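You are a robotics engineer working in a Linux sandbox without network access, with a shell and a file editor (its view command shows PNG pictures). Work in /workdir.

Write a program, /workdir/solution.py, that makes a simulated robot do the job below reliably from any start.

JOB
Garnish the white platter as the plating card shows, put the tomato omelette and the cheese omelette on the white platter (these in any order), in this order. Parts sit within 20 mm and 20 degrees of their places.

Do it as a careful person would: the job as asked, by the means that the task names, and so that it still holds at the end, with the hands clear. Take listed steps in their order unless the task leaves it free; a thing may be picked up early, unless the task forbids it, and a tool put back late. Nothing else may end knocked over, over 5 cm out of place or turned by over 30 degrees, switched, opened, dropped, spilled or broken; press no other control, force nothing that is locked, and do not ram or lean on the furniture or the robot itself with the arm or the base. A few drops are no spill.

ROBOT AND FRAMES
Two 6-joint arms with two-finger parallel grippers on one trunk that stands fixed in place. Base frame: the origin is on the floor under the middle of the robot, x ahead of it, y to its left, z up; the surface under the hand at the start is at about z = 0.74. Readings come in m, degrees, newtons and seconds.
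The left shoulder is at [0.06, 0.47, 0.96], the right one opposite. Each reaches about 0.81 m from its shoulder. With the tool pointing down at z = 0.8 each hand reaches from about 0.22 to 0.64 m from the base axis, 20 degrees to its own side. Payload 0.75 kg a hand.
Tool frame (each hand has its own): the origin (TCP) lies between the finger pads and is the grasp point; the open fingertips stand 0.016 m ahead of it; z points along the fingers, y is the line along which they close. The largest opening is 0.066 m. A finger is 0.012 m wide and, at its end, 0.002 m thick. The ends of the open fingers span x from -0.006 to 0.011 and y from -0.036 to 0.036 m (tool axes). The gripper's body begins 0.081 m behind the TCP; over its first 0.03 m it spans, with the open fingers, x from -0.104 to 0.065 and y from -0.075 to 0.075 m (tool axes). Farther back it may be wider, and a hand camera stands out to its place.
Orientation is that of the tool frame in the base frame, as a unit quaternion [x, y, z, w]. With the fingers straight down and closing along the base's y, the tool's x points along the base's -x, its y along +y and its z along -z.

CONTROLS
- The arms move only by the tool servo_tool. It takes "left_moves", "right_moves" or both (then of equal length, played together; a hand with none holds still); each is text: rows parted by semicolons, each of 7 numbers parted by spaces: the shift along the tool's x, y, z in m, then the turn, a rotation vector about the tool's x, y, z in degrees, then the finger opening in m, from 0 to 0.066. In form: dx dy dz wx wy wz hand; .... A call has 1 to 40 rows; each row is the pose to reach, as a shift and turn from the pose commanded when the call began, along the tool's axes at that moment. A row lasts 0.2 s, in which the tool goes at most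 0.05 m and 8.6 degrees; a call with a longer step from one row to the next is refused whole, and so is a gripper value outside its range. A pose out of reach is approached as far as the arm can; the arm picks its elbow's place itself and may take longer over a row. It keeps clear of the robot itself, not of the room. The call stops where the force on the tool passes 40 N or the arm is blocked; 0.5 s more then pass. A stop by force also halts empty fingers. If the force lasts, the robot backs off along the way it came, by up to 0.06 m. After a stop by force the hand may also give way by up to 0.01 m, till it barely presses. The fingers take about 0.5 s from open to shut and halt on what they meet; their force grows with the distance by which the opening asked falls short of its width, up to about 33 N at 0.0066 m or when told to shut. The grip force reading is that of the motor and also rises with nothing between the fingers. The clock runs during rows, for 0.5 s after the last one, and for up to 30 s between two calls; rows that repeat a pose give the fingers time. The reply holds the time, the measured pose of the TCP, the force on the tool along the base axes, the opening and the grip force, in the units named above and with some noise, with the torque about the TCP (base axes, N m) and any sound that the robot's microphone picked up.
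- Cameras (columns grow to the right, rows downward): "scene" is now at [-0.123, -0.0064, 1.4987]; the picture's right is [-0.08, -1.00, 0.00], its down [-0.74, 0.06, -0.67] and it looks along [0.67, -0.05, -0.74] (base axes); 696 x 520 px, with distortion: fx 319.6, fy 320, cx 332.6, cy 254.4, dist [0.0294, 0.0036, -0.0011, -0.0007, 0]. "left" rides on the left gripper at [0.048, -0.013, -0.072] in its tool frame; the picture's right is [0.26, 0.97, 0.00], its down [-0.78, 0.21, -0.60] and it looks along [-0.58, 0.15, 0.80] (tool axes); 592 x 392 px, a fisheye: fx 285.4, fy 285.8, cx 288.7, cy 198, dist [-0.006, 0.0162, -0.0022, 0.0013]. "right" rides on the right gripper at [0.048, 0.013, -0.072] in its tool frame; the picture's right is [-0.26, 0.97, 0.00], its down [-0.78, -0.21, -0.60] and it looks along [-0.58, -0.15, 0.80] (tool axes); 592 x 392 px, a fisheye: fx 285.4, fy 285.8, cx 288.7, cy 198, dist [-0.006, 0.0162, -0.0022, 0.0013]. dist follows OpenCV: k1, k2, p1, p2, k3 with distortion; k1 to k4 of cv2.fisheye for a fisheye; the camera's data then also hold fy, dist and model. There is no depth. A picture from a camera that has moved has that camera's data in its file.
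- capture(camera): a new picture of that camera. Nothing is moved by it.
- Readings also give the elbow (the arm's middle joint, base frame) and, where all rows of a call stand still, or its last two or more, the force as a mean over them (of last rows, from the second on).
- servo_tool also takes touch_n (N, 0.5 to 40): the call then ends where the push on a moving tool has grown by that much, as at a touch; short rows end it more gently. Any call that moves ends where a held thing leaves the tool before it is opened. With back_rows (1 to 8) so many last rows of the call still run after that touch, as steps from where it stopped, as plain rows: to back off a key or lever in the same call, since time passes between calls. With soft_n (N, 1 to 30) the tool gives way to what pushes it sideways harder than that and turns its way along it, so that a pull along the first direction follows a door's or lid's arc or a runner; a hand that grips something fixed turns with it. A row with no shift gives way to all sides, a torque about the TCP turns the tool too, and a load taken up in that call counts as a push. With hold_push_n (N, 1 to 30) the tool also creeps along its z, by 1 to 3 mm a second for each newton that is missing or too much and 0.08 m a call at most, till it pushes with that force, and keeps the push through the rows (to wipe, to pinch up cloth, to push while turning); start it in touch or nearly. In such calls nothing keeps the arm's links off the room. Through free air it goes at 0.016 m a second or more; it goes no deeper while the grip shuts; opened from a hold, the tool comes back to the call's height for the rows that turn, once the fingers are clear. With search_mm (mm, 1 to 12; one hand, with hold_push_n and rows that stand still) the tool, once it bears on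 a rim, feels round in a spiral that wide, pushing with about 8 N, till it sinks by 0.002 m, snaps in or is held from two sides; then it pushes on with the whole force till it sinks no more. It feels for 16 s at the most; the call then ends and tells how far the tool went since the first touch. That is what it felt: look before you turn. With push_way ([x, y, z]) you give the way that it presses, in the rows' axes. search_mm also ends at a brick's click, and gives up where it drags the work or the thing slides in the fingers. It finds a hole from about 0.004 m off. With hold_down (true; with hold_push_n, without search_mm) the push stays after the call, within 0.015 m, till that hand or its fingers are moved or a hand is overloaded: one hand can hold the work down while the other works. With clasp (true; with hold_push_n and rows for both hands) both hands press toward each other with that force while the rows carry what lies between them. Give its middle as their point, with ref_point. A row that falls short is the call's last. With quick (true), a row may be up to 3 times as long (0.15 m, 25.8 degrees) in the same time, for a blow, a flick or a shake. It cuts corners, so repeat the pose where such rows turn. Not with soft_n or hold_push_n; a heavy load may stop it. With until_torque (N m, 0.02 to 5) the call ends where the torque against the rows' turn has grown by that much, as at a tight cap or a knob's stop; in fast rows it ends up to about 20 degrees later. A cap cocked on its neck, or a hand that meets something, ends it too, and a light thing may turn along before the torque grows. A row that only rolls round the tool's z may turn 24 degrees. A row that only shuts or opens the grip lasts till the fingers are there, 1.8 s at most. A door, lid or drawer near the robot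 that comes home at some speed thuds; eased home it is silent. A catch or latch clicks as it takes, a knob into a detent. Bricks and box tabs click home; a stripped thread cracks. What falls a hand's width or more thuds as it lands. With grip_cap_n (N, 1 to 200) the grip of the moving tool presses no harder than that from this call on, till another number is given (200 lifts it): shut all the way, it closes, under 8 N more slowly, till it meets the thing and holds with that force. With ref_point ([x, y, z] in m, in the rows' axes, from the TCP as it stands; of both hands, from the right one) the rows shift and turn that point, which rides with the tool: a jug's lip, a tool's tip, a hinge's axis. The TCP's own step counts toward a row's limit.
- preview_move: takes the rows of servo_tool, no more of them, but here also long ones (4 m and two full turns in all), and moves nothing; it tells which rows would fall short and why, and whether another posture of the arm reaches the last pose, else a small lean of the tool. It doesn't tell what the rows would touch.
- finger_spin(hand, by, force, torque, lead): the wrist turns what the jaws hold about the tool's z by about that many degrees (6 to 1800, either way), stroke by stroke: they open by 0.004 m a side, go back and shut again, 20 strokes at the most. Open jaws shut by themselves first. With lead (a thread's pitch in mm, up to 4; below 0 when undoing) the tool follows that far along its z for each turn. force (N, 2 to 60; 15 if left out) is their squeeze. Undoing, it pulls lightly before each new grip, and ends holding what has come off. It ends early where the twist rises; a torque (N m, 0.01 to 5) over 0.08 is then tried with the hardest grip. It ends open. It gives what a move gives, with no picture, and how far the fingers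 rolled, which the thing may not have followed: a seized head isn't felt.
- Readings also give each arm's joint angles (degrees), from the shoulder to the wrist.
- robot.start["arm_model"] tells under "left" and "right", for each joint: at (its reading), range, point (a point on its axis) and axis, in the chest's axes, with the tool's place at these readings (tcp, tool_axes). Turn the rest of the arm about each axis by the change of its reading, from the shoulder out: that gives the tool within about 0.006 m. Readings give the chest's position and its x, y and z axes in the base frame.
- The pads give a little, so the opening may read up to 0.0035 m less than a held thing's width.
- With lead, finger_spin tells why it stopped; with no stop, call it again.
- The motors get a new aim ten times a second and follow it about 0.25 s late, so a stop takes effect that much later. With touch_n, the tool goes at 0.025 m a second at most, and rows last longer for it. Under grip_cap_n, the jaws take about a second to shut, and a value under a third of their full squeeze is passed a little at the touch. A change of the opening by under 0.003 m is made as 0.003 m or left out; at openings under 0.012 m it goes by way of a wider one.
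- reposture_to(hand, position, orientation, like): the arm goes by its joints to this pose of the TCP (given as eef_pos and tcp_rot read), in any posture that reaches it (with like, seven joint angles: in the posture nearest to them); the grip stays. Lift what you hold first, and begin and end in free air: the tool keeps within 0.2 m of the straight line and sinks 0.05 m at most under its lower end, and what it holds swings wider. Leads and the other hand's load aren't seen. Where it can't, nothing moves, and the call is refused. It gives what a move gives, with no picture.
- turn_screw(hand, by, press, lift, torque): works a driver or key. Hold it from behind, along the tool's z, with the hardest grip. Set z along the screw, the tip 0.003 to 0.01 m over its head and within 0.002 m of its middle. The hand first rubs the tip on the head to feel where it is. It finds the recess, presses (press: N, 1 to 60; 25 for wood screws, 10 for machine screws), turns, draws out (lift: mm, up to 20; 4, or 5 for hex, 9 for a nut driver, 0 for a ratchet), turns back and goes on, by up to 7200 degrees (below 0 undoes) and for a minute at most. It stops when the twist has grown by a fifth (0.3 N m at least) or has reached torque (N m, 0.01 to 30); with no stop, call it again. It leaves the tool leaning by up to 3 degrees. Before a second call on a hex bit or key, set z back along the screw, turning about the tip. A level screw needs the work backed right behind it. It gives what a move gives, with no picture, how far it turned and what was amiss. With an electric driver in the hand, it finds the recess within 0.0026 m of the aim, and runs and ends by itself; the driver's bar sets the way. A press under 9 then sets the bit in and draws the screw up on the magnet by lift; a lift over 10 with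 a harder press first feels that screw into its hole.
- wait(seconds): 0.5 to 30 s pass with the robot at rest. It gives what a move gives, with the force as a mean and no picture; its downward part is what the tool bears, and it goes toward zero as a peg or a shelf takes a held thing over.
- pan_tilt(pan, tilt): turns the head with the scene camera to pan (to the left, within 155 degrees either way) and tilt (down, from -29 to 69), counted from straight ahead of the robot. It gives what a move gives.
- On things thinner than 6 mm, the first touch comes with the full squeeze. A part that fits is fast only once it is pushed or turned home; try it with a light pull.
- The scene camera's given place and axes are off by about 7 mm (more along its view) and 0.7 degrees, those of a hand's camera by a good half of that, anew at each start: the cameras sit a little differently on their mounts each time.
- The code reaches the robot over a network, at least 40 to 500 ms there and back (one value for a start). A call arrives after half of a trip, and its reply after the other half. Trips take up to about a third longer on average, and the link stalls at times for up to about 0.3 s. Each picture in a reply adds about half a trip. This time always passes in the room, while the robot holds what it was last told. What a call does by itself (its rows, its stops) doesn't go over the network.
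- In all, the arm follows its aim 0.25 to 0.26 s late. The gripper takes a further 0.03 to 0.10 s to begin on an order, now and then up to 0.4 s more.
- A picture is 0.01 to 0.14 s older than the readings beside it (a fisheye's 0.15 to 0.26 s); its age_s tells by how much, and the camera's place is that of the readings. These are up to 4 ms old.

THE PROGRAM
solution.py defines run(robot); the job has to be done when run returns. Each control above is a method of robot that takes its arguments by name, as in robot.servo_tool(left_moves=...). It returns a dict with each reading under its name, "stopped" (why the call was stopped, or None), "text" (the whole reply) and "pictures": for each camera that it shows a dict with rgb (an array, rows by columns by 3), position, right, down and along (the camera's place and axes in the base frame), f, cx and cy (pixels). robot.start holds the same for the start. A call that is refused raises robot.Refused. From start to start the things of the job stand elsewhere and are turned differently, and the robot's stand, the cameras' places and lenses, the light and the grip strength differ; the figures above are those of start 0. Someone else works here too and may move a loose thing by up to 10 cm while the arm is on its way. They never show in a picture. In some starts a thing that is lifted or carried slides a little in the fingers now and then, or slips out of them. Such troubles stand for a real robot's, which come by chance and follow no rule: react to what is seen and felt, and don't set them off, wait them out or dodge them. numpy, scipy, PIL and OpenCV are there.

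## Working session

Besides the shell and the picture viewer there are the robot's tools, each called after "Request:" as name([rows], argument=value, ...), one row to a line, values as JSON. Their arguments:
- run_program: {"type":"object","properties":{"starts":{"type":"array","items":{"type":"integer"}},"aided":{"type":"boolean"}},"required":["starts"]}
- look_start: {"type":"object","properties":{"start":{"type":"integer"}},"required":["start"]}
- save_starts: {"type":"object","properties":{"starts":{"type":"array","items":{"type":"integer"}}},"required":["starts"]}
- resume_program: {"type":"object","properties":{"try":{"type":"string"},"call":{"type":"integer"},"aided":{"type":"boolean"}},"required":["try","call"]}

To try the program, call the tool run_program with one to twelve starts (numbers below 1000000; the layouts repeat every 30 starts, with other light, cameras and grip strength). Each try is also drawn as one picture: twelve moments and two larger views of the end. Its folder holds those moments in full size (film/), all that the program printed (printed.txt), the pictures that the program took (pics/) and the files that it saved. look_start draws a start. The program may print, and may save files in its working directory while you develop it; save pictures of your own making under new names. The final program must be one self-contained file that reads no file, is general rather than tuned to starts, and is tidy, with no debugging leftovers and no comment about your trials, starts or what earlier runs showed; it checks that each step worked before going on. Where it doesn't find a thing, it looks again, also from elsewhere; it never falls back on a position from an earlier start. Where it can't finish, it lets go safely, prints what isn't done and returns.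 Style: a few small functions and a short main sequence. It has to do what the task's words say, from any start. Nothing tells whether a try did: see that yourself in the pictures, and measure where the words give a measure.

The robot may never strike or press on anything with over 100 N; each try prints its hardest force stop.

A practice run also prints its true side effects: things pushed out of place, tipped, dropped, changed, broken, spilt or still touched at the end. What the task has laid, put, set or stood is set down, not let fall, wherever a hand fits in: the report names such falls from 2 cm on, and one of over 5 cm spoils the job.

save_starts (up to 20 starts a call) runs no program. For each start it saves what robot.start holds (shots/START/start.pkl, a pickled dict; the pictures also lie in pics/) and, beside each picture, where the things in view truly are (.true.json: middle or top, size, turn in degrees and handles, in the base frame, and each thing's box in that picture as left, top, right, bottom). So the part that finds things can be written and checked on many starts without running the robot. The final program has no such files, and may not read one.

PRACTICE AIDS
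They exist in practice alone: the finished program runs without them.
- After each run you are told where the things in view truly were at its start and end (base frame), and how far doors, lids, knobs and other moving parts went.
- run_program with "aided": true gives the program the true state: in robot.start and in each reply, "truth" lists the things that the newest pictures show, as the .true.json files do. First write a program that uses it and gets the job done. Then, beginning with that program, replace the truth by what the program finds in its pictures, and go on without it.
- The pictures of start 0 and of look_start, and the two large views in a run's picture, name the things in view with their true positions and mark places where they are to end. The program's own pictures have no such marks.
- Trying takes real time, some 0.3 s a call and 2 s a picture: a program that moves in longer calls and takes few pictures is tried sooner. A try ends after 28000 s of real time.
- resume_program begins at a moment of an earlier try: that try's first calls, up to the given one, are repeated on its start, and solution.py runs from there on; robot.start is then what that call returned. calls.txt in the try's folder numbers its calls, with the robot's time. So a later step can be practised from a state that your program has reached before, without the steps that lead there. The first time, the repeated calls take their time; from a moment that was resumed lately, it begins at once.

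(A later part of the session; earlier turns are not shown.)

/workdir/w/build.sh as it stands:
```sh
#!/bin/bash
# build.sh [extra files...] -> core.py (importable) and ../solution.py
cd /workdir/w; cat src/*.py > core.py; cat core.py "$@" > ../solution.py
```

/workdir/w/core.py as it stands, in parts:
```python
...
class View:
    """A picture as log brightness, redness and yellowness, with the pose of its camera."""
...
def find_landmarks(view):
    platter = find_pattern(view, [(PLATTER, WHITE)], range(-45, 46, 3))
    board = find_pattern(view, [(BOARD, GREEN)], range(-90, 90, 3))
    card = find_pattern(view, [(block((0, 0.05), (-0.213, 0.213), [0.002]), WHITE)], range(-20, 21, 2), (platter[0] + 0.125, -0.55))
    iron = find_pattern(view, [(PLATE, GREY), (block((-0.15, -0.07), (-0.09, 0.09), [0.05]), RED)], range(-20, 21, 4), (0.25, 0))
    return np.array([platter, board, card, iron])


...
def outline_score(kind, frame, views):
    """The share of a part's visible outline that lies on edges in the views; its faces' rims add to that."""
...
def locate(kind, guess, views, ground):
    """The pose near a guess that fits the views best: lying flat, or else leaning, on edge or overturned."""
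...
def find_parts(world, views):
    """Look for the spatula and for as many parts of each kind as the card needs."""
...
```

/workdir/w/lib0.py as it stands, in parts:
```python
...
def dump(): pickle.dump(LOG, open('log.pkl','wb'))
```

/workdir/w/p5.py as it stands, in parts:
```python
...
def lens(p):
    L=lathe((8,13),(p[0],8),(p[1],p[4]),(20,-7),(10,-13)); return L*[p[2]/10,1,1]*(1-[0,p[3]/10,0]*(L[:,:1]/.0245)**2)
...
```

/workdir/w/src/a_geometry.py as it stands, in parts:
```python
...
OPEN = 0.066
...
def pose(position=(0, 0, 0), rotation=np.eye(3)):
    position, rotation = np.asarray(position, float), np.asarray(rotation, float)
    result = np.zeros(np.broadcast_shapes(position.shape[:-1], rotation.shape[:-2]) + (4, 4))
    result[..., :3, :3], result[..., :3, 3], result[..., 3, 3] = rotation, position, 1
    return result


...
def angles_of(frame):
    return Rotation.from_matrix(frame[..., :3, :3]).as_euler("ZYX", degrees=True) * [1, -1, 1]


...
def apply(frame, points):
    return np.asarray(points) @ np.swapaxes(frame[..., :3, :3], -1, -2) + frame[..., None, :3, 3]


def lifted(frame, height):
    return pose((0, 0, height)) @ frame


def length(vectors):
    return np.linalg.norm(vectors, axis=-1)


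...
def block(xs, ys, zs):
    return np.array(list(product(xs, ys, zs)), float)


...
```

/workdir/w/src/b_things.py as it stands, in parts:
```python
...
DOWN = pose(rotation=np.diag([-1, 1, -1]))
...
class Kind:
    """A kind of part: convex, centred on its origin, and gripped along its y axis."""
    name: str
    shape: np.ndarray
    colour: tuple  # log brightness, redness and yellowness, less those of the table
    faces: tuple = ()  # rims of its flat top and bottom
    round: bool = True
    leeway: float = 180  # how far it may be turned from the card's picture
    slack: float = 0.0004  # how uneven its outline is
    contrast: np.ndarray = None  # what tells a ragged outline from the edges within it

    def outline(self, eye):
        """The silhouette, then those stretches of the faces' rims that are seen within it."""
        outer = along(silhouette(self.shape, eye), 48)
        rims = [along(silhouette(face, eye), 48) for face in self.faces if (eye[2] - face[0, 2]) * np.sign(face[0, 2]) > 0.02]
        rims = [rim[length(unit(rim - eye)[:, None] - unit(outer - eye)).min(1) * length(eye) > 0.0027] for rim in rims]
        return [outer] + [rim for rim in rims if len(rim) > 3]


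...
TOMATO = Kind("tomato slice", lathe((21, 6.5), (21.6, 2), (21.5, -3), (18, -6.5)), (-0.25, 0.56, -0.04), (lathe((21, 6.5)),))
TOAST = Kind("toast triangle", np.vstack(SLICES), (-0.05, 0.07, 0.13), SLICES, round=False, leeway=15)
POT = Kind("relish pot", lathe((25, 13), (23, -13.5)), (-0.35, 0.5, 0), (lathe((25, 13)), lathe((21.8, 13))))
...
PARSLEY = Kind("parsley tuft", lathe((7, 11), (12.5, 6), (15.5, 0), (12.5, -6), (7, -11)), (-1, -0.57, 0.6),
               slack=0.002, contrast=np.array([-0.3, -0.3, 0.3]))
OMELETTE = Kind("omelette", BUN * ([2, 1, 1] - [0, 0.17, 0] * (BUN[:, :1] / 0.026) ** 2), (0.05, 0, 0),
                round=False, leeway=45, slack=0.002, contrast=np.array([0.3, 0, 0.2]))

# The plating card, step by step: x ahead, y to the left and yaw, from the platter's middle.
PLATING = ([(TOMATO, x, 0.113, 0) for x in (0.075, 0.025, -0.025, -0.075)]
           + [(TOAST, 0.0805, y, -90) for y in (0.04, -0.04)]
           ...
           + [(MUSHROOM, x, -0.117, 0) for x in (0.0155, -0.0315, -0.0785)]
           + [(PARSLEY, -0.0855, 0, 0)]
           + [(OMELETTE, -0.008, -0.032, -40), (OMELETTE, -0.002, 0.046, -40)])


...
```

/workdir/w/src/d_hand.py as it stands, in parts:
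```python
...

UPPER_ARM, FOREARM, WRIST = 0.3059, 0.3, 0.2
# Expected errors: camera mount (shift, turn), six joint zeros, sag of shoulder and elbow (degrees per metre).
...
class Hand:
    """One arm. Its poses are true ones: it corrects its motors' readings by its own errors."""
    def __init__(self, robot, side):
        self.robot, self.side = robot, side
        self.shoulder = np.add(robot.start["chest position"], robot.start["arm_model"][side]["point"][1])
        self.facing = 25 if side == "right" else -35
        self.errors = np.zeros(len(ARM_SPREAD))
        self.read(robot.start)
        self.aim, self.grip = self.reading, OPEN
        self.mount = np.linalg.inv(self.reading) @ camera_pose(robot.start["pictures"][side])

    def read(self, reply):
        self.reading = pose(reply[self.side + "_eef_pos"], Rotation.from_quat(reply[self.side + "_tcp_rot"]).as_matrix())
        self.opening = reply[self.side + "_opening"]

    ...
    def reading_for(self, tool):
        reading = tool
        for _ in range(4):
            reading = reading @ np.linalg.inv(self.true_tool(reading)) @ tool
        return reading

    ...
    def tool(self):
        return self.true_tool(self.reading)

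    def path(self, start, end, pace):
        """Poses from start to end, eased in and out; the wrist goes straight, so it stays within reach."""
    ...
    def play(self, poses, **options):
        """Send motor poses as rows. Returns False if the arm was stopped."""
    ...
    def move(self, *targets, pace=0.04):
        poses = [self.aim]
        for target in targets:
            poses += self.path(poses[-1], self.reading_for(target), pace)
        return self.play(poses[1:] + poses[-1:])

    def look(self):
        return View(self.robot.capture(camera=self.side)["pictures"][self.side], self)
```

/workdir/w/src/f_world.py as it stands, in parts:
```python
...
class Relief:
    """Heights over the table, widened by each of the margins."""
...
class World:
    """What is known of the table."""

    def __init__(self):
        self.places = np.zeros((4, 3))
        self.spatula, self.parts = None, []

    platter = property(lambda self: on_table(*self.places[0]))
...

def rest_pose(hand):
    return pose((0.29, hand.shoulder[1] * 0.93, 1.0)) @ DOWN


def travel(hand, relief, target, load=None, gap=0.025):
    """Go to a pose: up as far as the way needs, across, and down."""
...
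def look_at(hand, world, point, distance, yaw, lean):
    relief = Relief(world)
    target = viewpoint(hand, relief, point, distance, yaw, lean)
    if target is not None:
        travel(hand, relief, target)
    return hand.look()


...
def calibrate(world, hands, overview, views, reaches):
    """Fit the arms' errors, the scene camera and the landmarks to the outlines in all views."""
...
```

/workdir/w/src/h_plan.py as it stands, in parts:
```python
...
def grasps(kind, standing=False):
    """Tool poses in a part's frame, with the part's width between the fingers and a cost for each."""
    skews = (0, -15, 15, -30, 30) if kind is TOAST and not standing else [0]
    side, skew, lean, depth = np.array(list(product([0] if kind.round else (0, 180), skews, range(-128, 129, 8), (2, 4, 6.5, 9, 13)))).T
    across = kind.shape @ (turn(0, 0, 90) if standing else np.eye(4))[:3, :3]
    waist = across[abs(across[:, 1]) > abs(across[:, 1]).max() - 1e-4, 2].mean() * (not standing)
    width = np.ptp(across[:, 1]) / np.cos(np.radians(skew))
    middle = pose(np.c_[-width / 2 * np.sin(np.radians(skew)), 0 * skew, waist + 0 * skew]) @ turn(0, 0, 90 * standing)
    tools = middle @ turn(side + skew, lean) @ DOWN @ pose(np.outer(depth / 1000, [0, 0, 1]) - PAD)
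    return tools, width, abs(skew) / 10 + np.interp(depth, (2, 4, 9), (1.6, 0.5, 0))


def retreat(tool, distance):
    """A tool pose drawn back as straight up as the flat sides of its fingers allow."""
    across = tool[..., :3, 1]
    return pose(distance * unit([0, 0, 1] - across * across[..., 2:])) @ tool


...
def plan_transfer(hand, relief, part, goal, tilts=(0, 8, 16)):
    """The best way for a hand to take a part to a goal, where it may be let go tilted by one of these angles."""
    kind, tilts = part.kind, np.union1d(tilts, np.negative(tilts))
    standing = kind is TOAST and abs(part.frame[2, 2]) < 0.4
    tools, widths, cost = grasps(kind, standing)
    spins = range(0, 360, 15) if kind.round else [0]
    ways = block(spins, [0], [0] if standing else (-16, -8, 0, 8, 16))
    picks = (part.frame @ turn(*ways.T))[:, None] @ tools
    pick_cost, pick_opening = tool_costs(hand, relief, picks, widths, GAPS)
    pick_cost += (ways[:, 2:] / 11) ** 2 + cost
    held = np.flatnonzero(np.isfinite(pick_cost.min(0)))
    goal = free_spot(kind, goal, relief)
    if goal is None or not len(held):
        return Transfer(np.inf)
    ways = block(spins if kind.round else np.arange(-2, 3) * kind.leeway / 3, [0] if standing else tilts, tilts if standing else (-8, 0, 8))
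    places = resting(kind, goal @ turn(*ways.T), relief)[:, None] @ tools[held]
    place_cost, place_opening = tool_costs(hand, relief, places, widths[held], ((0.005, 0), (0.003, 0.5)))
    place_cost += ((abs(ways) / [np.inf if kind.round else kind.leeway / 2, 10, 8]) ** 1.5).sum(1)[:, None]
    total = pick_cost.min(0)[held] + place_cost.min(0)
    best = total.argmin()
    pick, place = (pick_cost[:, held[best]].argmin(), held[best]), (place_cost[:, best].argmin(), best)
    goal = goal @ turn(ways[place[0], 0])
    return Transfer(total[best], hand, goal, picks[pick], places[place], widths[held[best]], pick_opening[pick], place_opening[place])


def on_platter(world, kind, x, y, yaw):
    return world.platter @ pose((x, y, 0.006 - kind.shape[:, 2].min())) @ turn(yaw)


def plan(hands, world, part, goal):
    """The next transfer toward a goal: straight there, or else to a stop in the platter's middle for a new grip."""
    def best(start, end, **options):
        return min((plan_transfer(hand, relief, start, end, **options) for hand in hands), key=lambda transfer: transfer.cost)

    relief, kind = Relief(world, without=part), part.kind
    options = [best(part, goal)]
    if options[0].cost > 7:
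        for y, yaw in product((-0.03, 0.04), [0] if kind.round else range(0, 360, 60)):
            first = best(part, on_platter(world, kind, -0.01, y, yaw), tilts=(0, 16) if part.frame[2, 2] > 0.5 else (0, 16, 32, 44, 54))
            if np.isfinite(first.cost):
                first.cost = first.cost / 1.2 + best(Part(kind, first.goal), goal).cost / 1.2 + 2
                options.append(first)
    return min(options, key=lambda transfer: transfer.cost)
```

```bash
cd /workdir/w && python3 - <<'E'
p='src/h_plan.py'; s=open(p).read()
s=s.replace("""    side, skew, lean, depth = np.array(list(product([0] if kind.round else (0, 180), skews, range(-128, 129, 8), (2, 4, 6.5, 9, 13)))).T
""","""    depths = (6.5, 9) if kind is OMELETTE else (2, 4, 6.5, 9, 13)
    side, skew, lean, depth = np.array(list(product([0] if kind.round else (0, 180), skews, range(-128, 129, 8), depths))).T
""")
s=s.replace("""    ways = block(spins if kind.round else np.arange(-2, 3) * kind.leeway / 3, [0] if standing else tilts, tilts if standing else (-8, 0, 8))
""","""    ways = block(kind.yaws, [0] if standing else tilts, tilts if standing else (-8, 0, 8))
""")
s=s.replace("""((abs(ways) / [np.inf if kind.round else kind.leeway / 2, 10, 8]) ** 1.5)""","""((abs(ways) / [7 if kind is TOAST else np.inf, 10, 8]) ** 1.5)""")
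s=s.replace("""    spins = range(0, 360, 15) if kind.round else [0]
    ways = block(spins, [0]""","""    ways = block(kind.yaws if kind.round else [0], [0]""")
open(p,'w').write(s)
p='src/b_things.py'; s=open(p).read()
s=s.replace("""    leeway: float = 180  # how far it may be turned from the card's picture
""","""    yaws: tuple = tuple(range(0, 360, 15))  # how it may lie, counted from the card's picture
""")
s=s.replace("leeway=15","yaws=(-10, -5, 0, 5, 10)").replace("leeway=45","yaws=(-30, -15, 0, 15, 150, 165, 180, 195)")
s=s.replace("""PLATING = ([(TOMATO""","""GARNISH = ([(TOMATO""").replace("""           + [(PARSLEY, -0.0855, 0, 0)]
           + [(OMELETTE, -0.008, -0.032, -40), (OMELETTE, -0.002, 0.046, -40)])
""","""           + [(PARSLEY, -0.0855, 0, 0)])
PLATING = GARNISH + [(OMELETTE, -0.008, -0.032, -40), (OMELETTE, -0.002, 0.046, -40)]
""")
open(p,'w').write(s)
p='src/d_hand.py'; s=open(p).read()
s=s.replace("""    def look(self):""","""    def settle(self, target):
        \"\"\"Go to a nearby pose, and shift the aim until the soft joints have really got there.\"\"\"
        wanted = self.reading_for(target)
        for _ in range(4):
            shift, twist = wanted[:3, 3] - self.reading[:3, 3], wanted[:3, :3] @ self.reading[:3, :3].T
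            if length(shift) < 0.001 and np.trace(twist) > 2.999:
                break
            lead = np.clip(self.aim[:3, 3] + shift - wanted[:3, 3], -0.012, 0.012)
            aim = pose(wanted[:3, 3] + lead, twist @ self.aim[:3, :3])
            if not self.play(self.path(self.aim, aim, 0.01) + [aim]):
                return False
        return True

    def set_grip(self, opening):
        self.grip = opening
        self.play([self.aim] * 3, grip_cap_n=SQUEEZE)

    def look(self):""")
s=s.replace("UPPER_ARM, FOREARM","SQUEEZE = 4  # newtons: too little to dent soft food\nUPPER_ARM, FOREARM")
open(p,'w').write(s)
p='src/f_world.py'; s=open(p).read()
s=s.replace("""    def __init__(self):
        self.places = np.zeros((4, 3))
        self.spatula, self.parts = None, []
""","""    def __init__(self, robot=None):
        self.robot, self.hands = robot, robot and [Hand(robot, "left"), Hand(robot, "right")]
        self.places, self.scene_errors = np.zeros((4, 3)), np.zeros(6)
        self.spatula, self.parts, self.surveys = None, [], 0
""")
s=s.replace("""def rest_pose(hand):
    return pose((0.29, hand.shoulder[1] * 0.93, 1.0)) @ DOWN
""","""def park(hand):
    rest = pose((0.29, hand.shoulder[1] * 0.93, 1.0)) @ DOWN
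    if length(hand.tool[:3, 3] - rest[:3, 3]) > 0.04:
        hand.move(lifted(hand.tool, max(0.89 - hand.tool[2, 3], 0)), rest)


def make_way(world, hand):
    for other in world.hands:
        if other is not hand:
            park(other)
""")
s=s.replace("""    relief = Relief(world)
    target = viewpoint""","""    relief, hand.grip = Relief(world), OPEN
    make_way(world, hand)
    target = viewpoint""")
open(p,'w').write(s)
E
cat > src/i_main.py <<'E'

# ---------------------------------------------------------------- the job

# Views for a survey: the thing looked at, a point on it, and the hand's distance, yaw and lean.
STATIONS = {
    "left": [("iron", -0.03, 0, 0.19, 0, 0), ("iron", 0, 0, 0.16, -60, 10), ("platter", 0, 0.03, 0.2, -30, 15),
             ("platter", -0.02, 0.03, 0.17, -95, 10), ("platter", 0.02, 0.06, 0.12, -55, 35), ("platter", 0, 0.12, 0.15, 25, 0)],
    "right": [("platter", 0.02, 0.03, 0.13, 55, 35), ("platter", 0, -0.06, 0.19, 15, -10), ("board", 0.13, 0.17, 0.17, 35, 15),
              ("board", 0.25, -0.02, 0.17, 5, 20), ("board", 0.17, -0.13, 0.17, -20, 10), ("board", 0.13, -0.02, 0.2, 0, 5),
              ("board", 0, -0.05, 0.19, 75, 0), ("board", 0.02, 0, 0.2, 0, 0), ("board", 0, 0.03, 0.19, -70, 0),
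              ("board", -0.05, -0.13, 0.17, -20, 0), ("board", -0.11, 0, 0.2, 0, -5)]}


def survey(world):
    """Look over the whole table, from other angles each time, and find everything afresh."""
    swing = (0, 12, -12)[world.surveys % 3]
    world.surveys += 1
    make_way(world, None)
    world.robot.pan_tilt(pan=swing / 2 - 10, tilt=52)
    overview = View(world.robot.capture(camera="scene")["pictures"]["scene"])
    world.places, views = find_landmarks(overview), []
    for hand in world.hands:
        own = [look_at(hand, world, apply(getattr(world, name), [[x, y, 0]])[0], distance, yaw + swing, lean)
               for name, x, y, distance, yaw, lean in STATIONS[hand.side]]
        hand.fingers = View(dict(own[0].lens, rgb=np.max([view.lens["rgb"] for view in own], 0)))
        views += own
    calibrate(world, world.hands, overview, views, (40, 30, 20, 14, 10, 6, 4, 3))
    find_parts(world, [overview] + views)


def inspect(world, part):
    """Look at a part closely from two sides. Returns whether it and its neighbours still lie where they were."""
    hand = min(world.hands, key=lambda hand: length(part.centre - hand.shoulder) + 0.3 * length(part.centre - hand.tool[:3, 3]))
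    bearing = np.degrees(np.arctan2(*(part.centre - hand.shoulder)[1::-1]))
    views = [look_at(hand, world, part.centre, distance, bearing + yaw, lean) for distance, yaw, lean in ((0.085, -35, 20), (0.06, 35, 10))]
    seen = locate(part.kind, part.frame, views, Relief(world, without=part))
    if min(outline_score(part.kind, seen.frame, [view]) for view in views) < 0.4:
        return False
    part.frame, part.score = seen.frame, seen.score
    return True


def in_place(world, part, step):
    kind, shift = step[0], np.linalg.inv(on_platter(world, *step)) @ part.frame
    level = abs(shift[2, 2]) if kind is TOAST else shift[2, 2]
    facing = shift[1, 1] if kind is TOAST else 1
    near = length(shift[:2, 3]) < (0.03 if kind is OMELETTE else 0.014) and abs(shift[2, 3]) < 0.007
    return part.kind is kind and near and min(level, facing) > np.cos(np.radians(15))


def holds(hand, transfer):
    return transfer.width / 2 < hand.opening < transfer.width + 0.007


def pick_up(world, part, transfer):
    """Hover over the part, aim once more, go down and grip it. Returns whether the hand has lifted it."""
    hand, hover = transfer.hand, retreat(transfer.pick, 0.035)
    make_way(world, hand)
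    hand.grip = transfer.pick_opening
    if not (travel(hand, Relief(world), hover) and hand.settle(hover)):
        return False
    seen = fit_part(part.kind, part.frame, [hand.look()], (0.003, 0.003, 0.001, 0.01, 0.01, 3), (12, 8, 5, 4))
    target = seen.frame @ np.linalg.inv(part.frame) @ transfer.pick
    if seen.score < 0.4 or length(seen.centre - part.centre) > 0.007:
        return False
    if hand.settle(retreat(target, 0.007)) and hand.settle(target):
        hand.set_grip(0)
    if not (hand.grip == 0 and holds(hand, transfer)):
        hand.set_grip(transfer.pick_opening)
    hand.move(hover, pace=0.012)
    return hand.grip == 0 and holds(hand, transfer)


def put_down(world, part, transfer):
    """Carry the part over, lower it until it rests, and let go."""
    hand, hover = transfer.hand, retreat(transfer.place, 0.025)
    load = apply(np.linalg.inv(transfer.pick) @ part.frame, part.kind.shape)
    travel(hand, Relief(world, without=part), hover, load)
    if holds(hand, transfer):
        hand.settle(retreat(transfer.place, 0.007))
        hand.settle(lifted(transfer.place, -0.001))
        part.frame = transfer.goal
    hand.set_grip(transfer.place_opening)
    hand.move(retreat(transfer.place, 0.05), pace=0.015)


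def serve(world, step):
    """Bring a part to its place on the platter, and see that it lies there."""
    shunned = []
    for _ in range(10):
        goal = on_platter(world, *step)
        spare = [part for part in world.parts if part.kind is step[0]
                 and not any(in_place(world, part, other) for other in PLATING if other is not step)]
        part = min(spare, key=lambda part: length(part.centre - goal[:3, 3]) + shunned.count(part), default=None)
        if part is None or not inspect(world, part):
            survey(world)
        elif in_place(world, part, step):
            return
        else:
            transfer = plan(world.hands, world, part, goal)
            if np.isfinite(transfer.cost) and pick_up(world, part, transfer):
                put_down(world, part, transfer)
            else:
                shunned.append(part)


def undone(world, steps):
    return [step for step in steps if not any(in_place(world, part, step) for part in world.parts)]


def run(robot):
    world = World(robot)
    try:
        survey(world)
        for steps in (GARNISH, GARNISH, PLATING, PLATING):
            if undone(world, steps):
                for step in undone(world, steps):
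                    serve(world, step)
                survey(world)
    except (Trouble, robot.Refused) as trouble:
        print("Stopped:", trouble)
    make_way(world, None)
    for kind, x, y, _ in undone(world, PLATING):
        print(f"Not done: {kind.name} at ({x}, {y}) on the platter")
E
cat > dev_tail.py <<'E'

# ---- dev recorder
import pickle as _pickle, traceback as _tb, time as _time
class _Rec:
    def __init__(s, robot): s._r=robot; s.start=robot.start; s.Refused=robot.Refused; s.log=[]
    def __getattr__(s, name):
        def call(**kw):
            r=getattr(s._r,name)(**kw)
            c=dict(r); c['pictures']={k:{a:b for a,b in v.items() if a!='rgb'} for k,v in r.get('pictures',{}).items()}
            if r.get('stopped'): _say('  STOPPED',r['stopped'])
            s.log.append((name,kw,c)); return r
        return call
NOTES=[]; _LINES=[]; _W={}
def _say(*a): _LINES.append('%4d '%len(REC.log)+' '.join(map(str,a)))
def _f(f): return '%s t%d y%d'%((f[:3,3]*1000).round().astype(int),np.degrees(np.arccos(np.clip(f[2,2],-1,1))),angles_of(f)[0])
def _state(w): return dict(places=w.places.copy(),scene=w.scene_errors.copy(),errors=[h.errors.copy() for h in w.hands],spatula=w.spatula,parts=[(p.kind.name,p.frame.copy(),p.score) for p in w.parts])
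def _wrap(name,after):
    fn=globals()[name]
    def g(*a,**k):
        n0=len(REC.log); w=[x for x in a if isinstance(x,World)]; before=_state(w[0]) if w else None; part=[x for x in a if isinstance(x,Part)]; pi=w[0].parts.index(part[0]) if w and part and part[0] in w[0].parts else None
        r=fn(*a,**k); NOTES.append((name,n0,len(REC.log),before,_state(w[0]) if w else None,pi)); after(r,*a,**k); return r
    globals()[name]=g
_wrap('survey',lambda r,w:_say('SURVEY',len(w.parts),w.places[0].round(4),' '.join('%s%.2f'%(p.kind.name[:3],p.score) for p in w.parts),'undone',len(undone(w,PLATING))))
_wrap('inspect',lambda r,w,p:_say('inspect',p.kind.name,r,'%.2f'%p.score,_f(p.frame)))
_wrap('plan',lambda t,h,w,p,g:_say('  plan','NONE' if not np.isfinite(t.cost) else '%s c%.1f pick %s %s o%d | place %s o%d goal %s'%(t.hand.side[0],t.cost,(t.pick[:3,3]*1000).round().astype(int),angles_of(t.pick@DOWN).round().astype(int),t.pick_opening*1000,angles_of(t.place@DOWN).round().astype(int),t.place_opening*1000,_f(t.goal))))
_wrap('pick_up',lambda r,w,p,t:_say('  pick',r,'open %.1f width %.1f'%(t.hand.opening*1000,t.width*1000)))
_wrap('put_down',lambda r,w,p,t:_say('  put',p.frame is t.goal))
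_settle=Hand.settle
def _s(h,t):
    n=len(REC.log); r=_settle(h,t); _say('      settle',len(REC.log)-n,((h.tool[:3,3]-t[:3,3])*1000).round(1),'lead',((h.aim[:3,3]-h.reading[:3,3])*1000).round(1),'o%.1f'%(h.opening*1000)); return r
Hand.settle=_s
_fit=fit_part
def fit_part(kind,frame,views,spread,reaches):
    r=_fit(kind,frame,views,spread,reaches)
    if tuple(reaches)==(12,8,5,4) and spread[0]==.003: _say('    hover %.2f'%r.score,((r.centre-frame[:3,3])*1000).round(1))
    return r
_run=run
def run(robot):
    rec=_Rec(robot); globals()['REC']=rec; t=_time.time()
    try: _run(rec)
    except Exception: print(_tb.format_exc()[-1200:])
    finally:
        st=dict(robot.start); _pickle.dump((st,rec.log,NOTES),open('log.pkl','wb')); open('trace.txt','w').write('\n'.join(_LINES)+'\n')
        print('calls',len(rec.log),{n:sum(x[0]==n for x in NOTES) for n in('survey','pick_up','put_down')},'%.0fs'%(_time.time()-t))
E
./build.sh dev_tail.py; python3 q1.py 4.5
```

```text
009_start37
  omelette tilt  0 l c5.0 pick [455 195 800] [-35  16   0] o59 | place [-54  24   0] o62 
  4s
008_start34
  toast tr tilt 90 r c20.3 pick [ 571 -136  773] [86 16 -1] o34 | place [49 11 47] o24 RELAY
  toast tr tilt  0 r c3.1 pick [393 -93 764] [61 -8  0] o58 | place [-89 -16   0] o48
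  omelette tilt  0 l c5.1 pick [452 201 800] [-34  16   0] o59 | place [-54  24   0] o62
  omelette tilt  0 l c6.1 pick [450 307 799] [38  8 -8] o59 | place [-69   8   0] o62 
  7s
009_start42
  omelette tilt  0 l c5.5 pick [455 192 800] [-36  16   0] o59 | place [-56  24   0] o62
  omelette tilt  0 l c5.3 pick [452 294 799] [-145    0    0] o59 | place [-71   8   0] o62 
  5s
009_start47
  toast tr tilt  0 r c4.5 pick [ 648 -483  759] [40  8  0] o50 | place [-89   0   0] o48
  omelette tilt  0 l c5.2 pick [456 189 800] [-36  16   0] o59 | place [-54  24   0] o62
  omelette tilt  0 l c5.4 pick [452 291 800] [-145    0    0] o59 | place [-69   8   0] o62 
  5s
008_start54
  tomato s tilt  0 r c3.7 pick [ 620 -301  774] [18 16  0] o63 | place [33 16  0] o53 RELAY
  tomato s tilt  0 l c1.4 pick [491 -20 767] [-42  32   0] o63 | place [-12  32   0] o53
  toast tr tilt  0 r c8.9 pick [ 626 -381  772] [-9  8  0] o58 | place [-57   8   0] o48 RELAY
  toast tr tilt  0 r c6.7 pick [ 502 -103  766] [108  40   0] o59 | place [76 48  3] o49
  toast tr tilt  0 r c4.7 pick [ 497 -534  761] [111  16   0] o58 | place [95 16 -8] o48
  omelette tilt  0 l c7.6 pick [561 191 799] [-36  24   0] o59 | place [-27  24   0] o62 RELAY
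  omelette tilt  0 l c1.6 pick [491 -21 769] [-27  40   0] o66 | place [-52  40   0] o62
  omelette tilt  0 l c7.0 pick [563 296 798] [37 16 -8] o59 | place [-67  24   0] o62 
  8s
009_start49
  toast tr tilt 19 r c5.1 pick [ 348 -373  771] [-4  4  2] o58 | place [88  0 -8] o48
  omelette tilt  0 l c5.5 pick [504 197 800] [-35  24   0] o59 | place [-55  32   0] o62
  omelette tilt  0 l c4.8 pick [504 300 800] [36 16  0] o59 | place [-70  16   0] o62 
  3s
009_start51
  omelette tilt  0 l c5.7 pick [457 192 799] [-36  16   0] o59 | place [-55  24   0] o62
  omelette tilt  0 l c7.5 pick [457 298 798] [37  8 -8] o59 | place [-70  16   0] o62 
  6s
009_start59
  toast tr tilt  0 r c7.4 pick [ 694 -437  760] [54 24  0] o56 | place [57 17 -4] o54
  omelette tilt  0 l c7.7 pick [511 187 800] [-37  16   0] o59 | place [-35  16   0] o62 RELAY
  omelette tilt  0 l c0.8 pick [452 -19 769] [-35  32   0] o66 | place [-60  32   0] o62
  missing 
  9s
009_start53
  toast tr tilt 17 r c6.0 pick [ 597 -202  763] [76  5 -5] o58 | place [-90 -16   0] o48
  omelette tilt  0 l c6.2 pick [457 190 800] [-38  16   8] o59 | place [-55  24   0] o62 
  5s
009_start41
  omelette tilt  0 l c5.1 pick [453 199 799] [-34  16   0] o59 | place [-51  16   0] o62
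  omelette tilt  0 l c6.4 pick [447 300 798] [-143    0    0] o59 | place [-66   0   0] o62 
  4s
009_start46
  omelette tilt  0 l c5.4 pick [455 189 800] [-37  16   0] o59 | place [-54  24   0] o62 
  5s
009_start60
  tomato s tilt  0 r c5.3 pick [ 497 -310  774] [60 32  0] o63 | place [62 48  0] o53
  toast tr tilt  0 r c7.6 pick [ 589 -314  770] [ 80 -16   0] o58 | place [-91 -32   9] o48
  toast tr tilt  0 r c4.8 pick [ 420 -388  771] [ 18 -16   0] o58 | place [-86 -16   8] o48
  omelette tilt  0 l c7.6 pick [552 195 801] [-35  24   0] o59 | place [-28  24   0] o62 RELAY
  omelette tilt  0 r c1.6 pick [496 -36 771] [-31  16   8] o66 | place [-23  16   0] o62
  omelette tilt  0 l c6.5 pick [553 299 800] [38 16 -8] o59 | place [-53  24   0] o62 
  7s
```

```bash
cd /workdir/w && sed -i 's|first.cost = first.cost / 1.2 + best(Part(kind, first.goal), goal).cost / 1.2 + 2|first.cost += best(Part(kind, first.goal), goal).cost + 0.5|; s|if options\[0\].cost > 7:|if options[0].cost > 6:|' src/h_plan.py && ./build.sh dev_tail.py
```

```text
(no output)
```

Request:
run_program(starts=[37], aided=true)

```text
start 37: the program ran to its end; ended at 1728 s after 861 calls; force stops 1, the hardest at 44 N; side effects: none; picture: runs/010_start37/film.png
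truly, at the start (base frame, m): white platter middle [0.397, -0.068, 0.748], turned -90.0 degrees; tomato slice middle [0.498, -0.485, 0.755], turned -44.0 degrees; tomato slice middle [0.557, -0.302, 0.758], turned -160.0 degrees; tomato slice middle [0.375, -0.375, 0.758], turned 66.0 degrees; tomato slice middle [0.403, -0.301, 0.758], turned -72.0 degrees; grilled mushroom middle [0.559, -0.169, 0.75], turned 91.0 degrees; grilled mushroom middle [0.528, -0.413, 0.762], turned -172.0 degrees; grilled mushroom middle [0.389, -0.531, 0.75], turned -31.0 degrees; toast triangle middle [0.475, -0.326, 0.759], turned -84.0 degrees; toast triangle middle [0.623, -0.502, 0.751], turned 165.0 degrees; blue relish pot middle [0.645, -0.421, 0.753], turned 161.0 degrees; parsley tuft middle [0.677, -0.353, 0.751], turned 21.0 degrees; tomato omelette middle [0.455, 0.296, 0.787]; white platter top [0.397, -0.068, 0.746], turned -90.0 degrees; cheese omelette middle [0.455, 0.193, 0.788]; omelette iron lid middle [0.559, 0.245, 0.876], turned to 104.0 degrees (shut 0.0, open 104.0)
truly, at the end (base frame, m): white platter middle [0.397, -0.068, 0.748], turned -90.0 degrees; tomato slice middle [0.323, 0.045, 0.752], turned -63.0 degrees; tomato slice middle [0.422, 0.045, 0.752], turned -175.0 degrees; tomato slice middle [0.372, 0.045, 0.752], turned 18.0 degrees; tomato slice middle [0.472, 0.047, 0.752], turned -1.0 degrees; grilled mushroom middle [0.412, -0.186, 0.756], turned 83.0 degrees; grilled mushroom middle [0.368, -0.184, 0.756], turned -173.0 degrees; grilled mushroom middle [0.318, -0.186, 0.756], turned -34.0 degrees; toast triangle middle [0.477, -0.026, 0.753], turned 89.0 degrees; toast triangle middle [0.476, -0.11, 0.753], turned 94.0 degrees;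 blue relish pot middle [0.468, -0.181, 0.759], turned 167.0 degrees; parsley tuft middle [0.314, -0.07, 0.757], turned 8.0 degrees; tomato omelette middle [0.447, 0.299, 0.787]; white platter top [0.397, -0.068, 0.746], turned -90.0 degrees; cheese omelette middle [0.444, 0.196, 0.788]; stoneware mixing bowl middle [0.42, 0.65, 0.945], turned 90.0 degrees
truly, parts that move: omelette iron lid turns from 0 (shut) to 104 (open) degrees: 104 at the start, 104 to 104 on the way, 104 at the end
Not done: omelette at (-0.008, -0.032) on the platter
Not done: omelette at (-0.002, 0.046) on the platter
calls 861 {'survey': 4, 'pick_up': 24, 'put_down': 14} 981s
```

View /workdir/runs/010_start37/film.png

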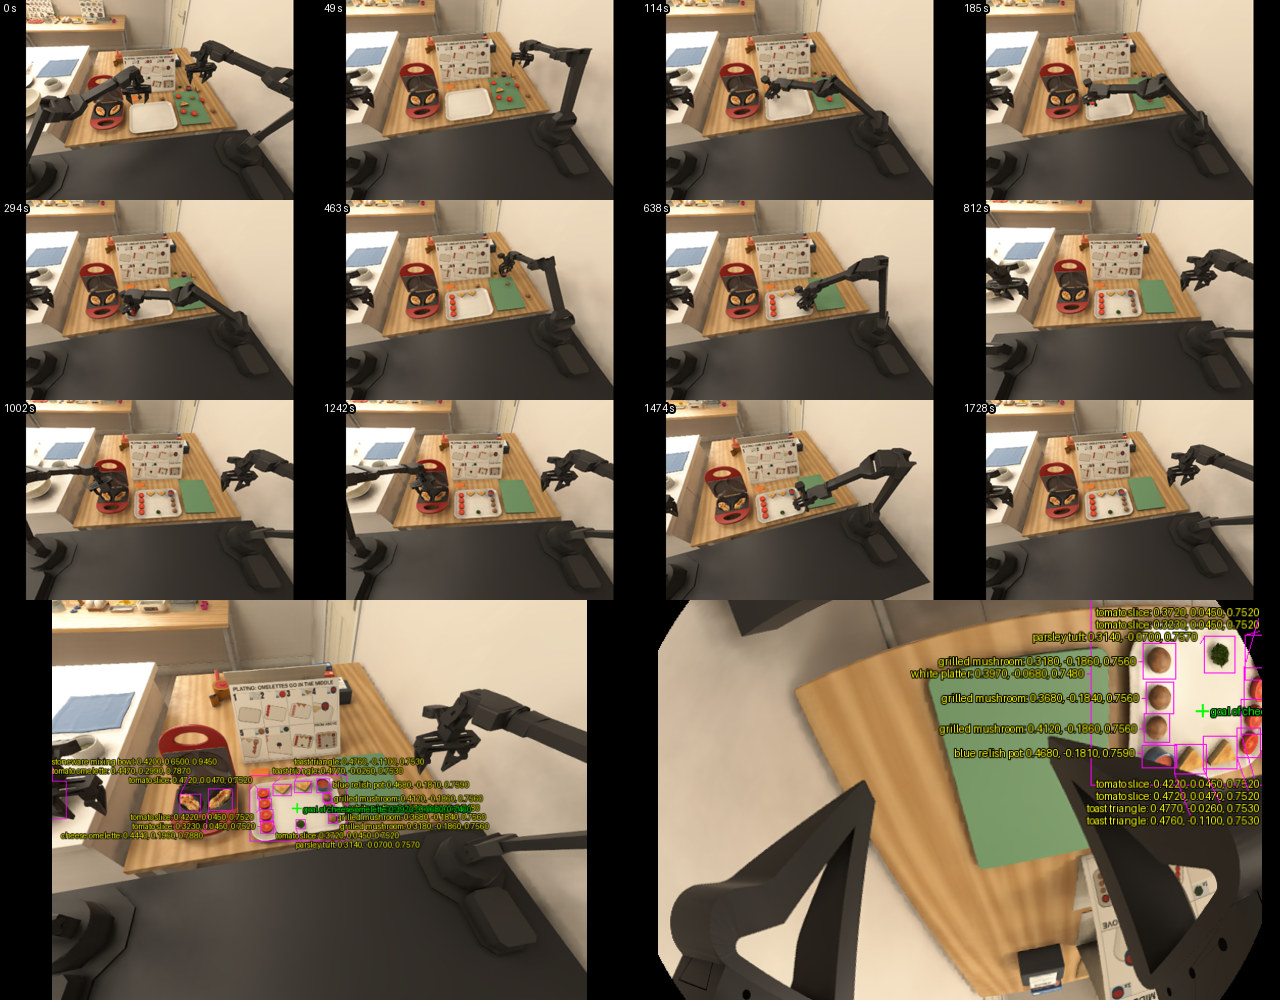

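```bash
cd /workdir/runs/010_start37; head -42 trace.txt; echo ...; grep -v settle trace.txt | sed -n '20,200p' | cut -c1-150
```

```text
  39 SURVEY 13 [ 0.397  -0.0671  0.8943] rel1.00 par0.94 tom0.98 tom0.96 tom0.94 tom0.91 ome0.81 ome0.66 toa0.93 toa0.94 mus0.96 mus0.79 mus0.87 undone 13
  43 inspect tomato slice True 0.98 [ 405 -300  760] t0 y4
  43   plan r c1.3 pick [ 404 -299  774] [-26  24   0] o63 | place [46 24  0] o53 goal [470  47 752] t0 y45
  45       settle 1 [0.5 0.1 0.1] lead [-4.3 -1.  -4. ] o63.0
  46     hover 0.99 [ 0.9  0.3 -0.6]
  47       settle 1 [-0.6 -0.6  0.3] lead [-3.6 -0.5 -4.4] o63.0
  49       settle 2 [-0.5  0.1 -0.7] lead [-3.8 -2.6 -5.2] o63.0
  51   pick True open 36.5 width 43.2
  56       settle 4 [-2.8 -0.3 -2.9] lead [-0.   1.5  5.5] o36.5
  60       settle 4 [0.1 0.6 0.2] lead [-2.1  2.7  1.4] o36.5
  62   put True
  66 inspect tomato slice True 0.91 [472  49 752] t0 y50
  70 inspect tomato slice True 0.99 [ 560 -299  758] t0 y1
  70   plan r c0.8 pick [ 559 -300  773] [46 24  0] o63 | place [31 24  0] o53 goal [420  46 752] t0 y30
  72       settle 1 [0.2 0.8 0.3] lead [ 1.7 -2.   9.6] o63.0
  73     hover 0.98 [ 0.   0.7 -0.4]
  75       settle 2 [ 0.3 -0.6  0. ] lead [-2.8 -2.1 -4.3] o63.0
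  79       settle 4 [-1.4  0.4 -1.5] lead [ 1.4 -0.3  1.3] o63.0
  81   pick True open 35.5 width 43.2
  86       settle 4 [-1.9  0.7 -2.9] lead [-1.7  1.2  7.2] o35.5
  90       settle 4 [1.4 0.6 0.4] lead [-1.8  3.   0.4] o35.5
  92   put True
  96 inspect tomato slice True 0.91 [422  47 752] t0 y30
 100 inspect tomato slice True 0.95 [ 378 -374  760] t0 y6
 100   plan r c0.9 pick [ 378 -374  774] [81 16  0] o63 | place [31 16  0] o53 goal [370  45 752] t0 y30
 102       settle 1 [-0.2 -0.5  0.1] lead [ 1.6 -0.6 -1.1] o61.5
 103     hover 0.99 [ 0.2  0.1 -0.3]
 107       settle 4 [-2.6  1.1 -1.2] lead [-1.4 -2.3 -1.8] o61.5
 110       settle 3 [-0.3 -0.5 -0.4] lead [-0.6 -0.4 -2.3] o61.5
 112   pick True open 37.2 width 43.2
 117       settle 4 [-1.9 -0.2 -1.7] lead [-1.9  2.6  3.9] o37.2
 121       settle 4 [0.  1.  1.6] lead [-2.5 -1.2 -5.8] o37.2
 123   put True
 127 inspect tomato slice True 0.90 [372  46 753] t0 y30
 131 inspect tomato slice True 0.89 [ 503 -481  754] t21 y-12
 131   plan r c1.5 pick [ 505 -484  768] [45 15 15] o63 | place [31  0  0] o53 goal [320  45 752] t0 y30
 136       settle 4 [ 0.5 -0.4 -0.7] lead [-0.2 -2.   2.6] o63.0
 137     hover 0.95 [ 0.3 -0.1 -0.2]
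 141       settle 4 [-1.5  1.3 -1.4] lead [-1.7 -2.9  1. ] o63.0
 145       settle 4 [-2.4  0.1 -1.7] lead [ 1.3 -2.3  0.2] o63.0
 147   pick True open 38.2 width 43.2
 152       settle 4 [-0.6 -3.4 -5.6] lead [-1.6  5.6 13. ] o38.2
...
 131 inspect tomato slice True 0.89 [ 503 -481  754] t21 y-12
 131   plan r c1.5 pick [ 505 -484  768] [45 15 15] o63 | place [31  0  0] o53 goal [320  45 752] t0 y30
 137     hover 0.95 [ 0.3 -0.1 -0.2]
 147   pick True open 38.2 width 43.2
 158   put True
 162 inspect tomato slice True 0.94 [324  46 753] t0 y29
 166 inspect toast triangle True 0.98 [ 478 -324  759] t0 y96
 166   plan r c2.9 pick [ 478 -325  772] [-83   8   0] o58 | place [91 16  0] o48 goal [477 -26 753] t0 y-89
 169     hover 1.01 [0.4 0.5 0. ]
 179   pick True open 37.2 width 38.5
 189   put True
 193 inspect toast triangle True 0.93 [477 -24 752] t0 y-90
 197 inspect toast triangle True 0.99 [ 628 -498  749] t15 y-14
 197   plan r c3.3 pick [ 630 -499  762] [-15   4   2] o58 | place [-89   8   0] o48 goal [ 478 -106  753] t0 y-89
 203     hover 0.93 [ 0.1 -0.1 -0.3]
 213   pick True open 39.0 width 38.5
 224   put True
 228 inspect toast triangle True 0.96 [ 477 -108  752] t0 y-84
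 232 inspect relish pot True 1.18 [ 649 -417  752] t0 y10
 232   plan r c0.0 pick [ 651 -416  772] [25  8  0] o66 | place [31  8  0] o60 goal [ 469 -178  760] t0 y30
 235     hover 1.24 [ 0.3  0.1 -0.2]
 245   pick True open 49.0 width 50.0
 256   put True
 260 inspect relish pot True 1.09 [ 470 -179  758] t0 y29
 264 inspect mushroom True 0.83 [ 561 -165  749] t0 y7
 264   plan r c2.1 pick [ 562 -164  760] [38  8  0] o53 | place [31  8  0] o43 goal [ 414 -184  756] t0 y30
 269     hover 0.93 [ 0.6 -0.  -0.3]
 277   pick True open 32.0 width 33.6
 288   put True
 292 inspect mushroom True 0.85 [ 413 -185  755] t0 y31
 296 inspect mushroom True 0.92 [ 532 -411  762] t0 y1
 296   plan r c0.9 pick [ 534 -409  771] [32  0  0] o53 | place [31  0  0] o43 goal [ 367 -185  756] t0 y30
 299     hover 0.94 [ 0.8  0.2 -0.4]
 309   pick True open 32.0 width 33.6
 315   put True
 319 inspect mushroom True 0.90 [ 371 -183  756] t10 y31
 323 inspect mushroom True 0.80 [ 392 -529  751] t0 y0
 323   plan r c0.9 pick [ 395 -528  760] [31  0  0] o53 | place [31  0  0] o43 goal [ 320 -185  756] t0 y30
 327     hover 0.86 [ 0.4 -0.4 -0.3]
 337   pick True open 32.0 width 33.6
 345   put True
 349 inspect mushroom True 0.81 [ 319 -186  756] t0 y29
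 353 inspect parsley tuft True 0.93 [ 680 -349  749] t0 y-1
 353   plan r c1.1 pick [ 677 -350  761] [29 32  0] o51 | place [16 32  0] o41 goal [311 -68 757] t0 y15
 359     hover 0.93 [-1.1  0.4 -0.2]
 369   pick True open 32.8 width 31.0
 380   put True
 384 inspect parsley tuft True 0.93 [315 -71 756] t0 y16
 422 SURVEY 13 [ 0.3973 -0.0678  0.7948] rel0.77 par0.89 tom0.86 tom0.84 tom0.85 tom0.74 ome0.83 ome0.72 toa0.87 toa0.81 mus0.82 mus0.80 mus0.80 undon
 427 inspect omelette True 0.90 [455 195 788] t0 y144
 427   plan l c4.6 pick [455 194 800] [-36  16   0] o59 | place [-54  24   0] o62 goal [ 390 -100  759] t0 y125
 431     hover 0.92 [ 0.2 -0.1 -0. ]
 442   pick False open 58.7 width 52.0
 446 inspect omelette True 0.90 [454 298 788] t0 y35
 446   plan l c5.8 pick [454 299 800] [36 16  0] o59 | place [-54  24   0] o62 goal [ 390 -100  759] t0 y-54
 449     hover 0.97 [ 0.2  0.9 -0.3]
 460   pick False open 59.0 width 52.0
 464 inspect omelette True 0.83 [451 196 787] t0 y145
 464   plan l c6.3 pick [452 196 799] [-34  16   0] o59 | place [-29  16   0] o62 goal [387 -28 759] t0 y150
 467     hover 0.77 [ 0.7 -0.4 -0.2]
 478   pick False open 58.7 width 52.0
 482 inspect omelette True 0.86 [451 300 787] t0 y35
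 482   plan l c7.2 pick [449 297 798] [-144    0   -8] o59 | place [1 0 0] o62 goal [387 -28 759] t0 y-179
 486     hover 0.73 [-2.6 -1.9 -0.4]
 493   pick False open 19.5 width 52.0
 497 inspect omelette True 0.78 [449 198 788] t0 y146
 497   plan l c5.7 pick [449 198 800] [-33  16   0] o59 | place [-54  24   0] o62 goal [ 390 -100  759] t0 y125
 503     hover 0.67 [0.4 0.2 0.1]
 511   pick False open 22.0 width 52.0
 515 inspect omelette True 0.81 [449 298 787] t0 y35
 515   plan l c7.5 pick [446 296 799] [-144    0    0] o59 | place [1 0 0] o62 goal [387 -28 759] t0 y-179
 521     hover 0.65 [-2.1 -1.7 -0.5]
 530   pick False open 59.2 width 52.0
 534 inspect omelette True 0.72 [444 197 788] t0 y138
 534   plan NONE
 538 inspect omelette True 0.82 [449 298 788] t0 y35
 538   plan l c7.4 pick [446 296 799] [-145    0    0] o59 | place [1 0 0] o62 goal [387 -28 759] t0 y-179
 544     hover 0.66 [-2.1 -1.5 -0.5]
 550   STOPPED stopped in row 3 (left hand): the force on the tool passed its limit at 44 N (the readings are from after the stop); the commanded pose
 553   pick False open 60.2 width 52.0
 557 inspect omelette True 0.72 [444 197 787] t0 y138
 557   plan NONE
 561 inspect omelette True 0.81 [449 298 787] t0 y35
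 561   plan l c7.1 pick [447 295 799] [-144    0   -8] o59 | place [1 0 0] o62 goal [387 -28 759] t0 y-179
 564     hover 0.64 [-2.4 -1.4 -0.5]
 574   pick True open 33.3 width 52.0
 577   put False
 581 inspect omelette True 0.73 [444 197 787] t0 y138
 581   plan NONE
 585 inspect omelette True 0.83 [448 300 787] t0 y35
 585   plan l c6.4 pick [450 299 799] [33 16  8] o59 | place [-39  16   0] o62 goal [395 -22 759] t0 y-39
 588     hover 0.70 [-0.5  0.7 -0.1]
 598   pick True open 37.5 width 52.0
 601   put False
 605 inspect omelette True 0.83 [448 299 788] t0 y35
 605   plan l c7.7 pick [447 297 799] [-143    8   -8] o59 | place [-39   8   0] o62 goal [395 -22 759] t0 y140
 609     hover 0.62 [-2.2 -1.  -0.4]
 620   pick False open 60.0 width 52.0
 624 inspect omelette True 0.73 [444 197 788] t0 y138
 624   plan NONE
 628 inspect omelette True 0.83 [448 300 787] t0 y35
 628   plan l c8.4 pick [446 296 799] [-145    0   -8] o59 | place [-39   8   0] o62 goal [395 -22 759] t0 y140
 634     hover 0.64 [-2.7 -1.4 -0.6]
 644   pick True open 32.5 width 52.0
 647   put False
 651 inspect omelette True 0.83 [447 300 788] t0 y36
 651   plan l c11.6 pick [446 295 799] [-143    0  -16] o59 | place [-39   8   0] o62 goal [395 -22 759] t0 y140
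 655     hover 0.65 [-2.6 -1.3 -0.6]
 666   pick False open 59.0 width 52.0
 670 inspect omelette True 0.73 [444 197 787] t0 y138
 670   plan NONE
 674 inspect omelette True 0.84 [447 301 787] t0 y39
 674   plan NONE
 678 inspect omelette True 0.72 [444 197 788] t0 y138
 678   plan NONE
 682 inspect omelette True 0.82 [446 301 787] t0 y39
 682   plan l c11.5 pick [446 296 798] [-140    0  -16] o59 | place [-39   8   0] o62 goal [395 -22 759] t0 y140
 688     hover 0.63 [-2.7 -1.4 -0.3]
 699   pick False open 59.0 width 52.0
 737 SURVEY 13 [ 0.3977 -0.0661  1.015 ] rel0.76 par0.86 tom0.82 tom0.79 tom0.74 tom0.74 ome0.74 ome0.73 toa0.84 toa0.83 mus0.84 mus0.83 mus0.80 undon
 741 inspect mushroom True 0.85 [ 318 -186  755] t0 y4
 746 inspect omelette True 0.72 [444 199 788] t0 y138
 746   plan NONE
 750 inspect omelette True 0.82 [446 302 788] t0 y40
 750   plan NONE
 754 inspect omelette True 0.72 [444 199 788] t0 y138
 754   plan NONE
 758 inspect omelette True 0.80 [446 302 788] t0 y40
 758   plan NONE
 762 inspect omelette True 0.72 [444 199 788] t0 y138
 762   plan NONE
 766 inspect omelette True 0.81 [446 302 787] t0 y40
 766   plan NONE
 770 inspect omelette True 0.72 [444 199 788] t0 y138
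 770   plan NONE
 774 inspect omelette True 0.80 [446 302 788] t0 y40
 774   plan NONE
 778 inspect omelette True 0.72 [444 199 788] t0 y138
 778   plan NONE
 782 inspect omelette True 0.82 [446 302 788] t0 y40
 782   plan NONE
 786 inspect omelette True 0.72 [444 199 788] t0 y138
 786   plan NONE
 790 inspect omelette True 0.81 [446 302 787] t0 y40
 790   plan NONE
 794 inspect omelette True 0.72 [444 199 788] t0 y138
 794   plan NONE
 798 inspect omelette True 0.81 [446 302 787] t0 y40
 798   plan NONE
 802 inspect omelette True 0.73 [444 199 788] t0 y138
 802   plan NONE
 806 inspect omelette True 0.81 [446 302 787] t0 y40
 806   plan NONE
 810 inspect omelette True 0.72 [444 199 788] t0 y138
 810   plan NONE
 814 inspect omelette True 0.81 [446 302 787] t0 y40
 814   plan NONE
 818 inspect omelette True 0.72 [444 199 788] t0 y138
 818   plan NONE
 822 inspect omelette True 0.81 [446 302 787] t0 y40
 822   plan NONE
 860 SURVEY 13 [ 0.3974 -0.0673  0.9591] rel0.76 par0.92 tom0.90 tom0.81 tom0.84 tom0.78 ome0.70 ome0.55 toa0.84 toa0.85 mus0.80 mus0.83 mus0.78 undon
```

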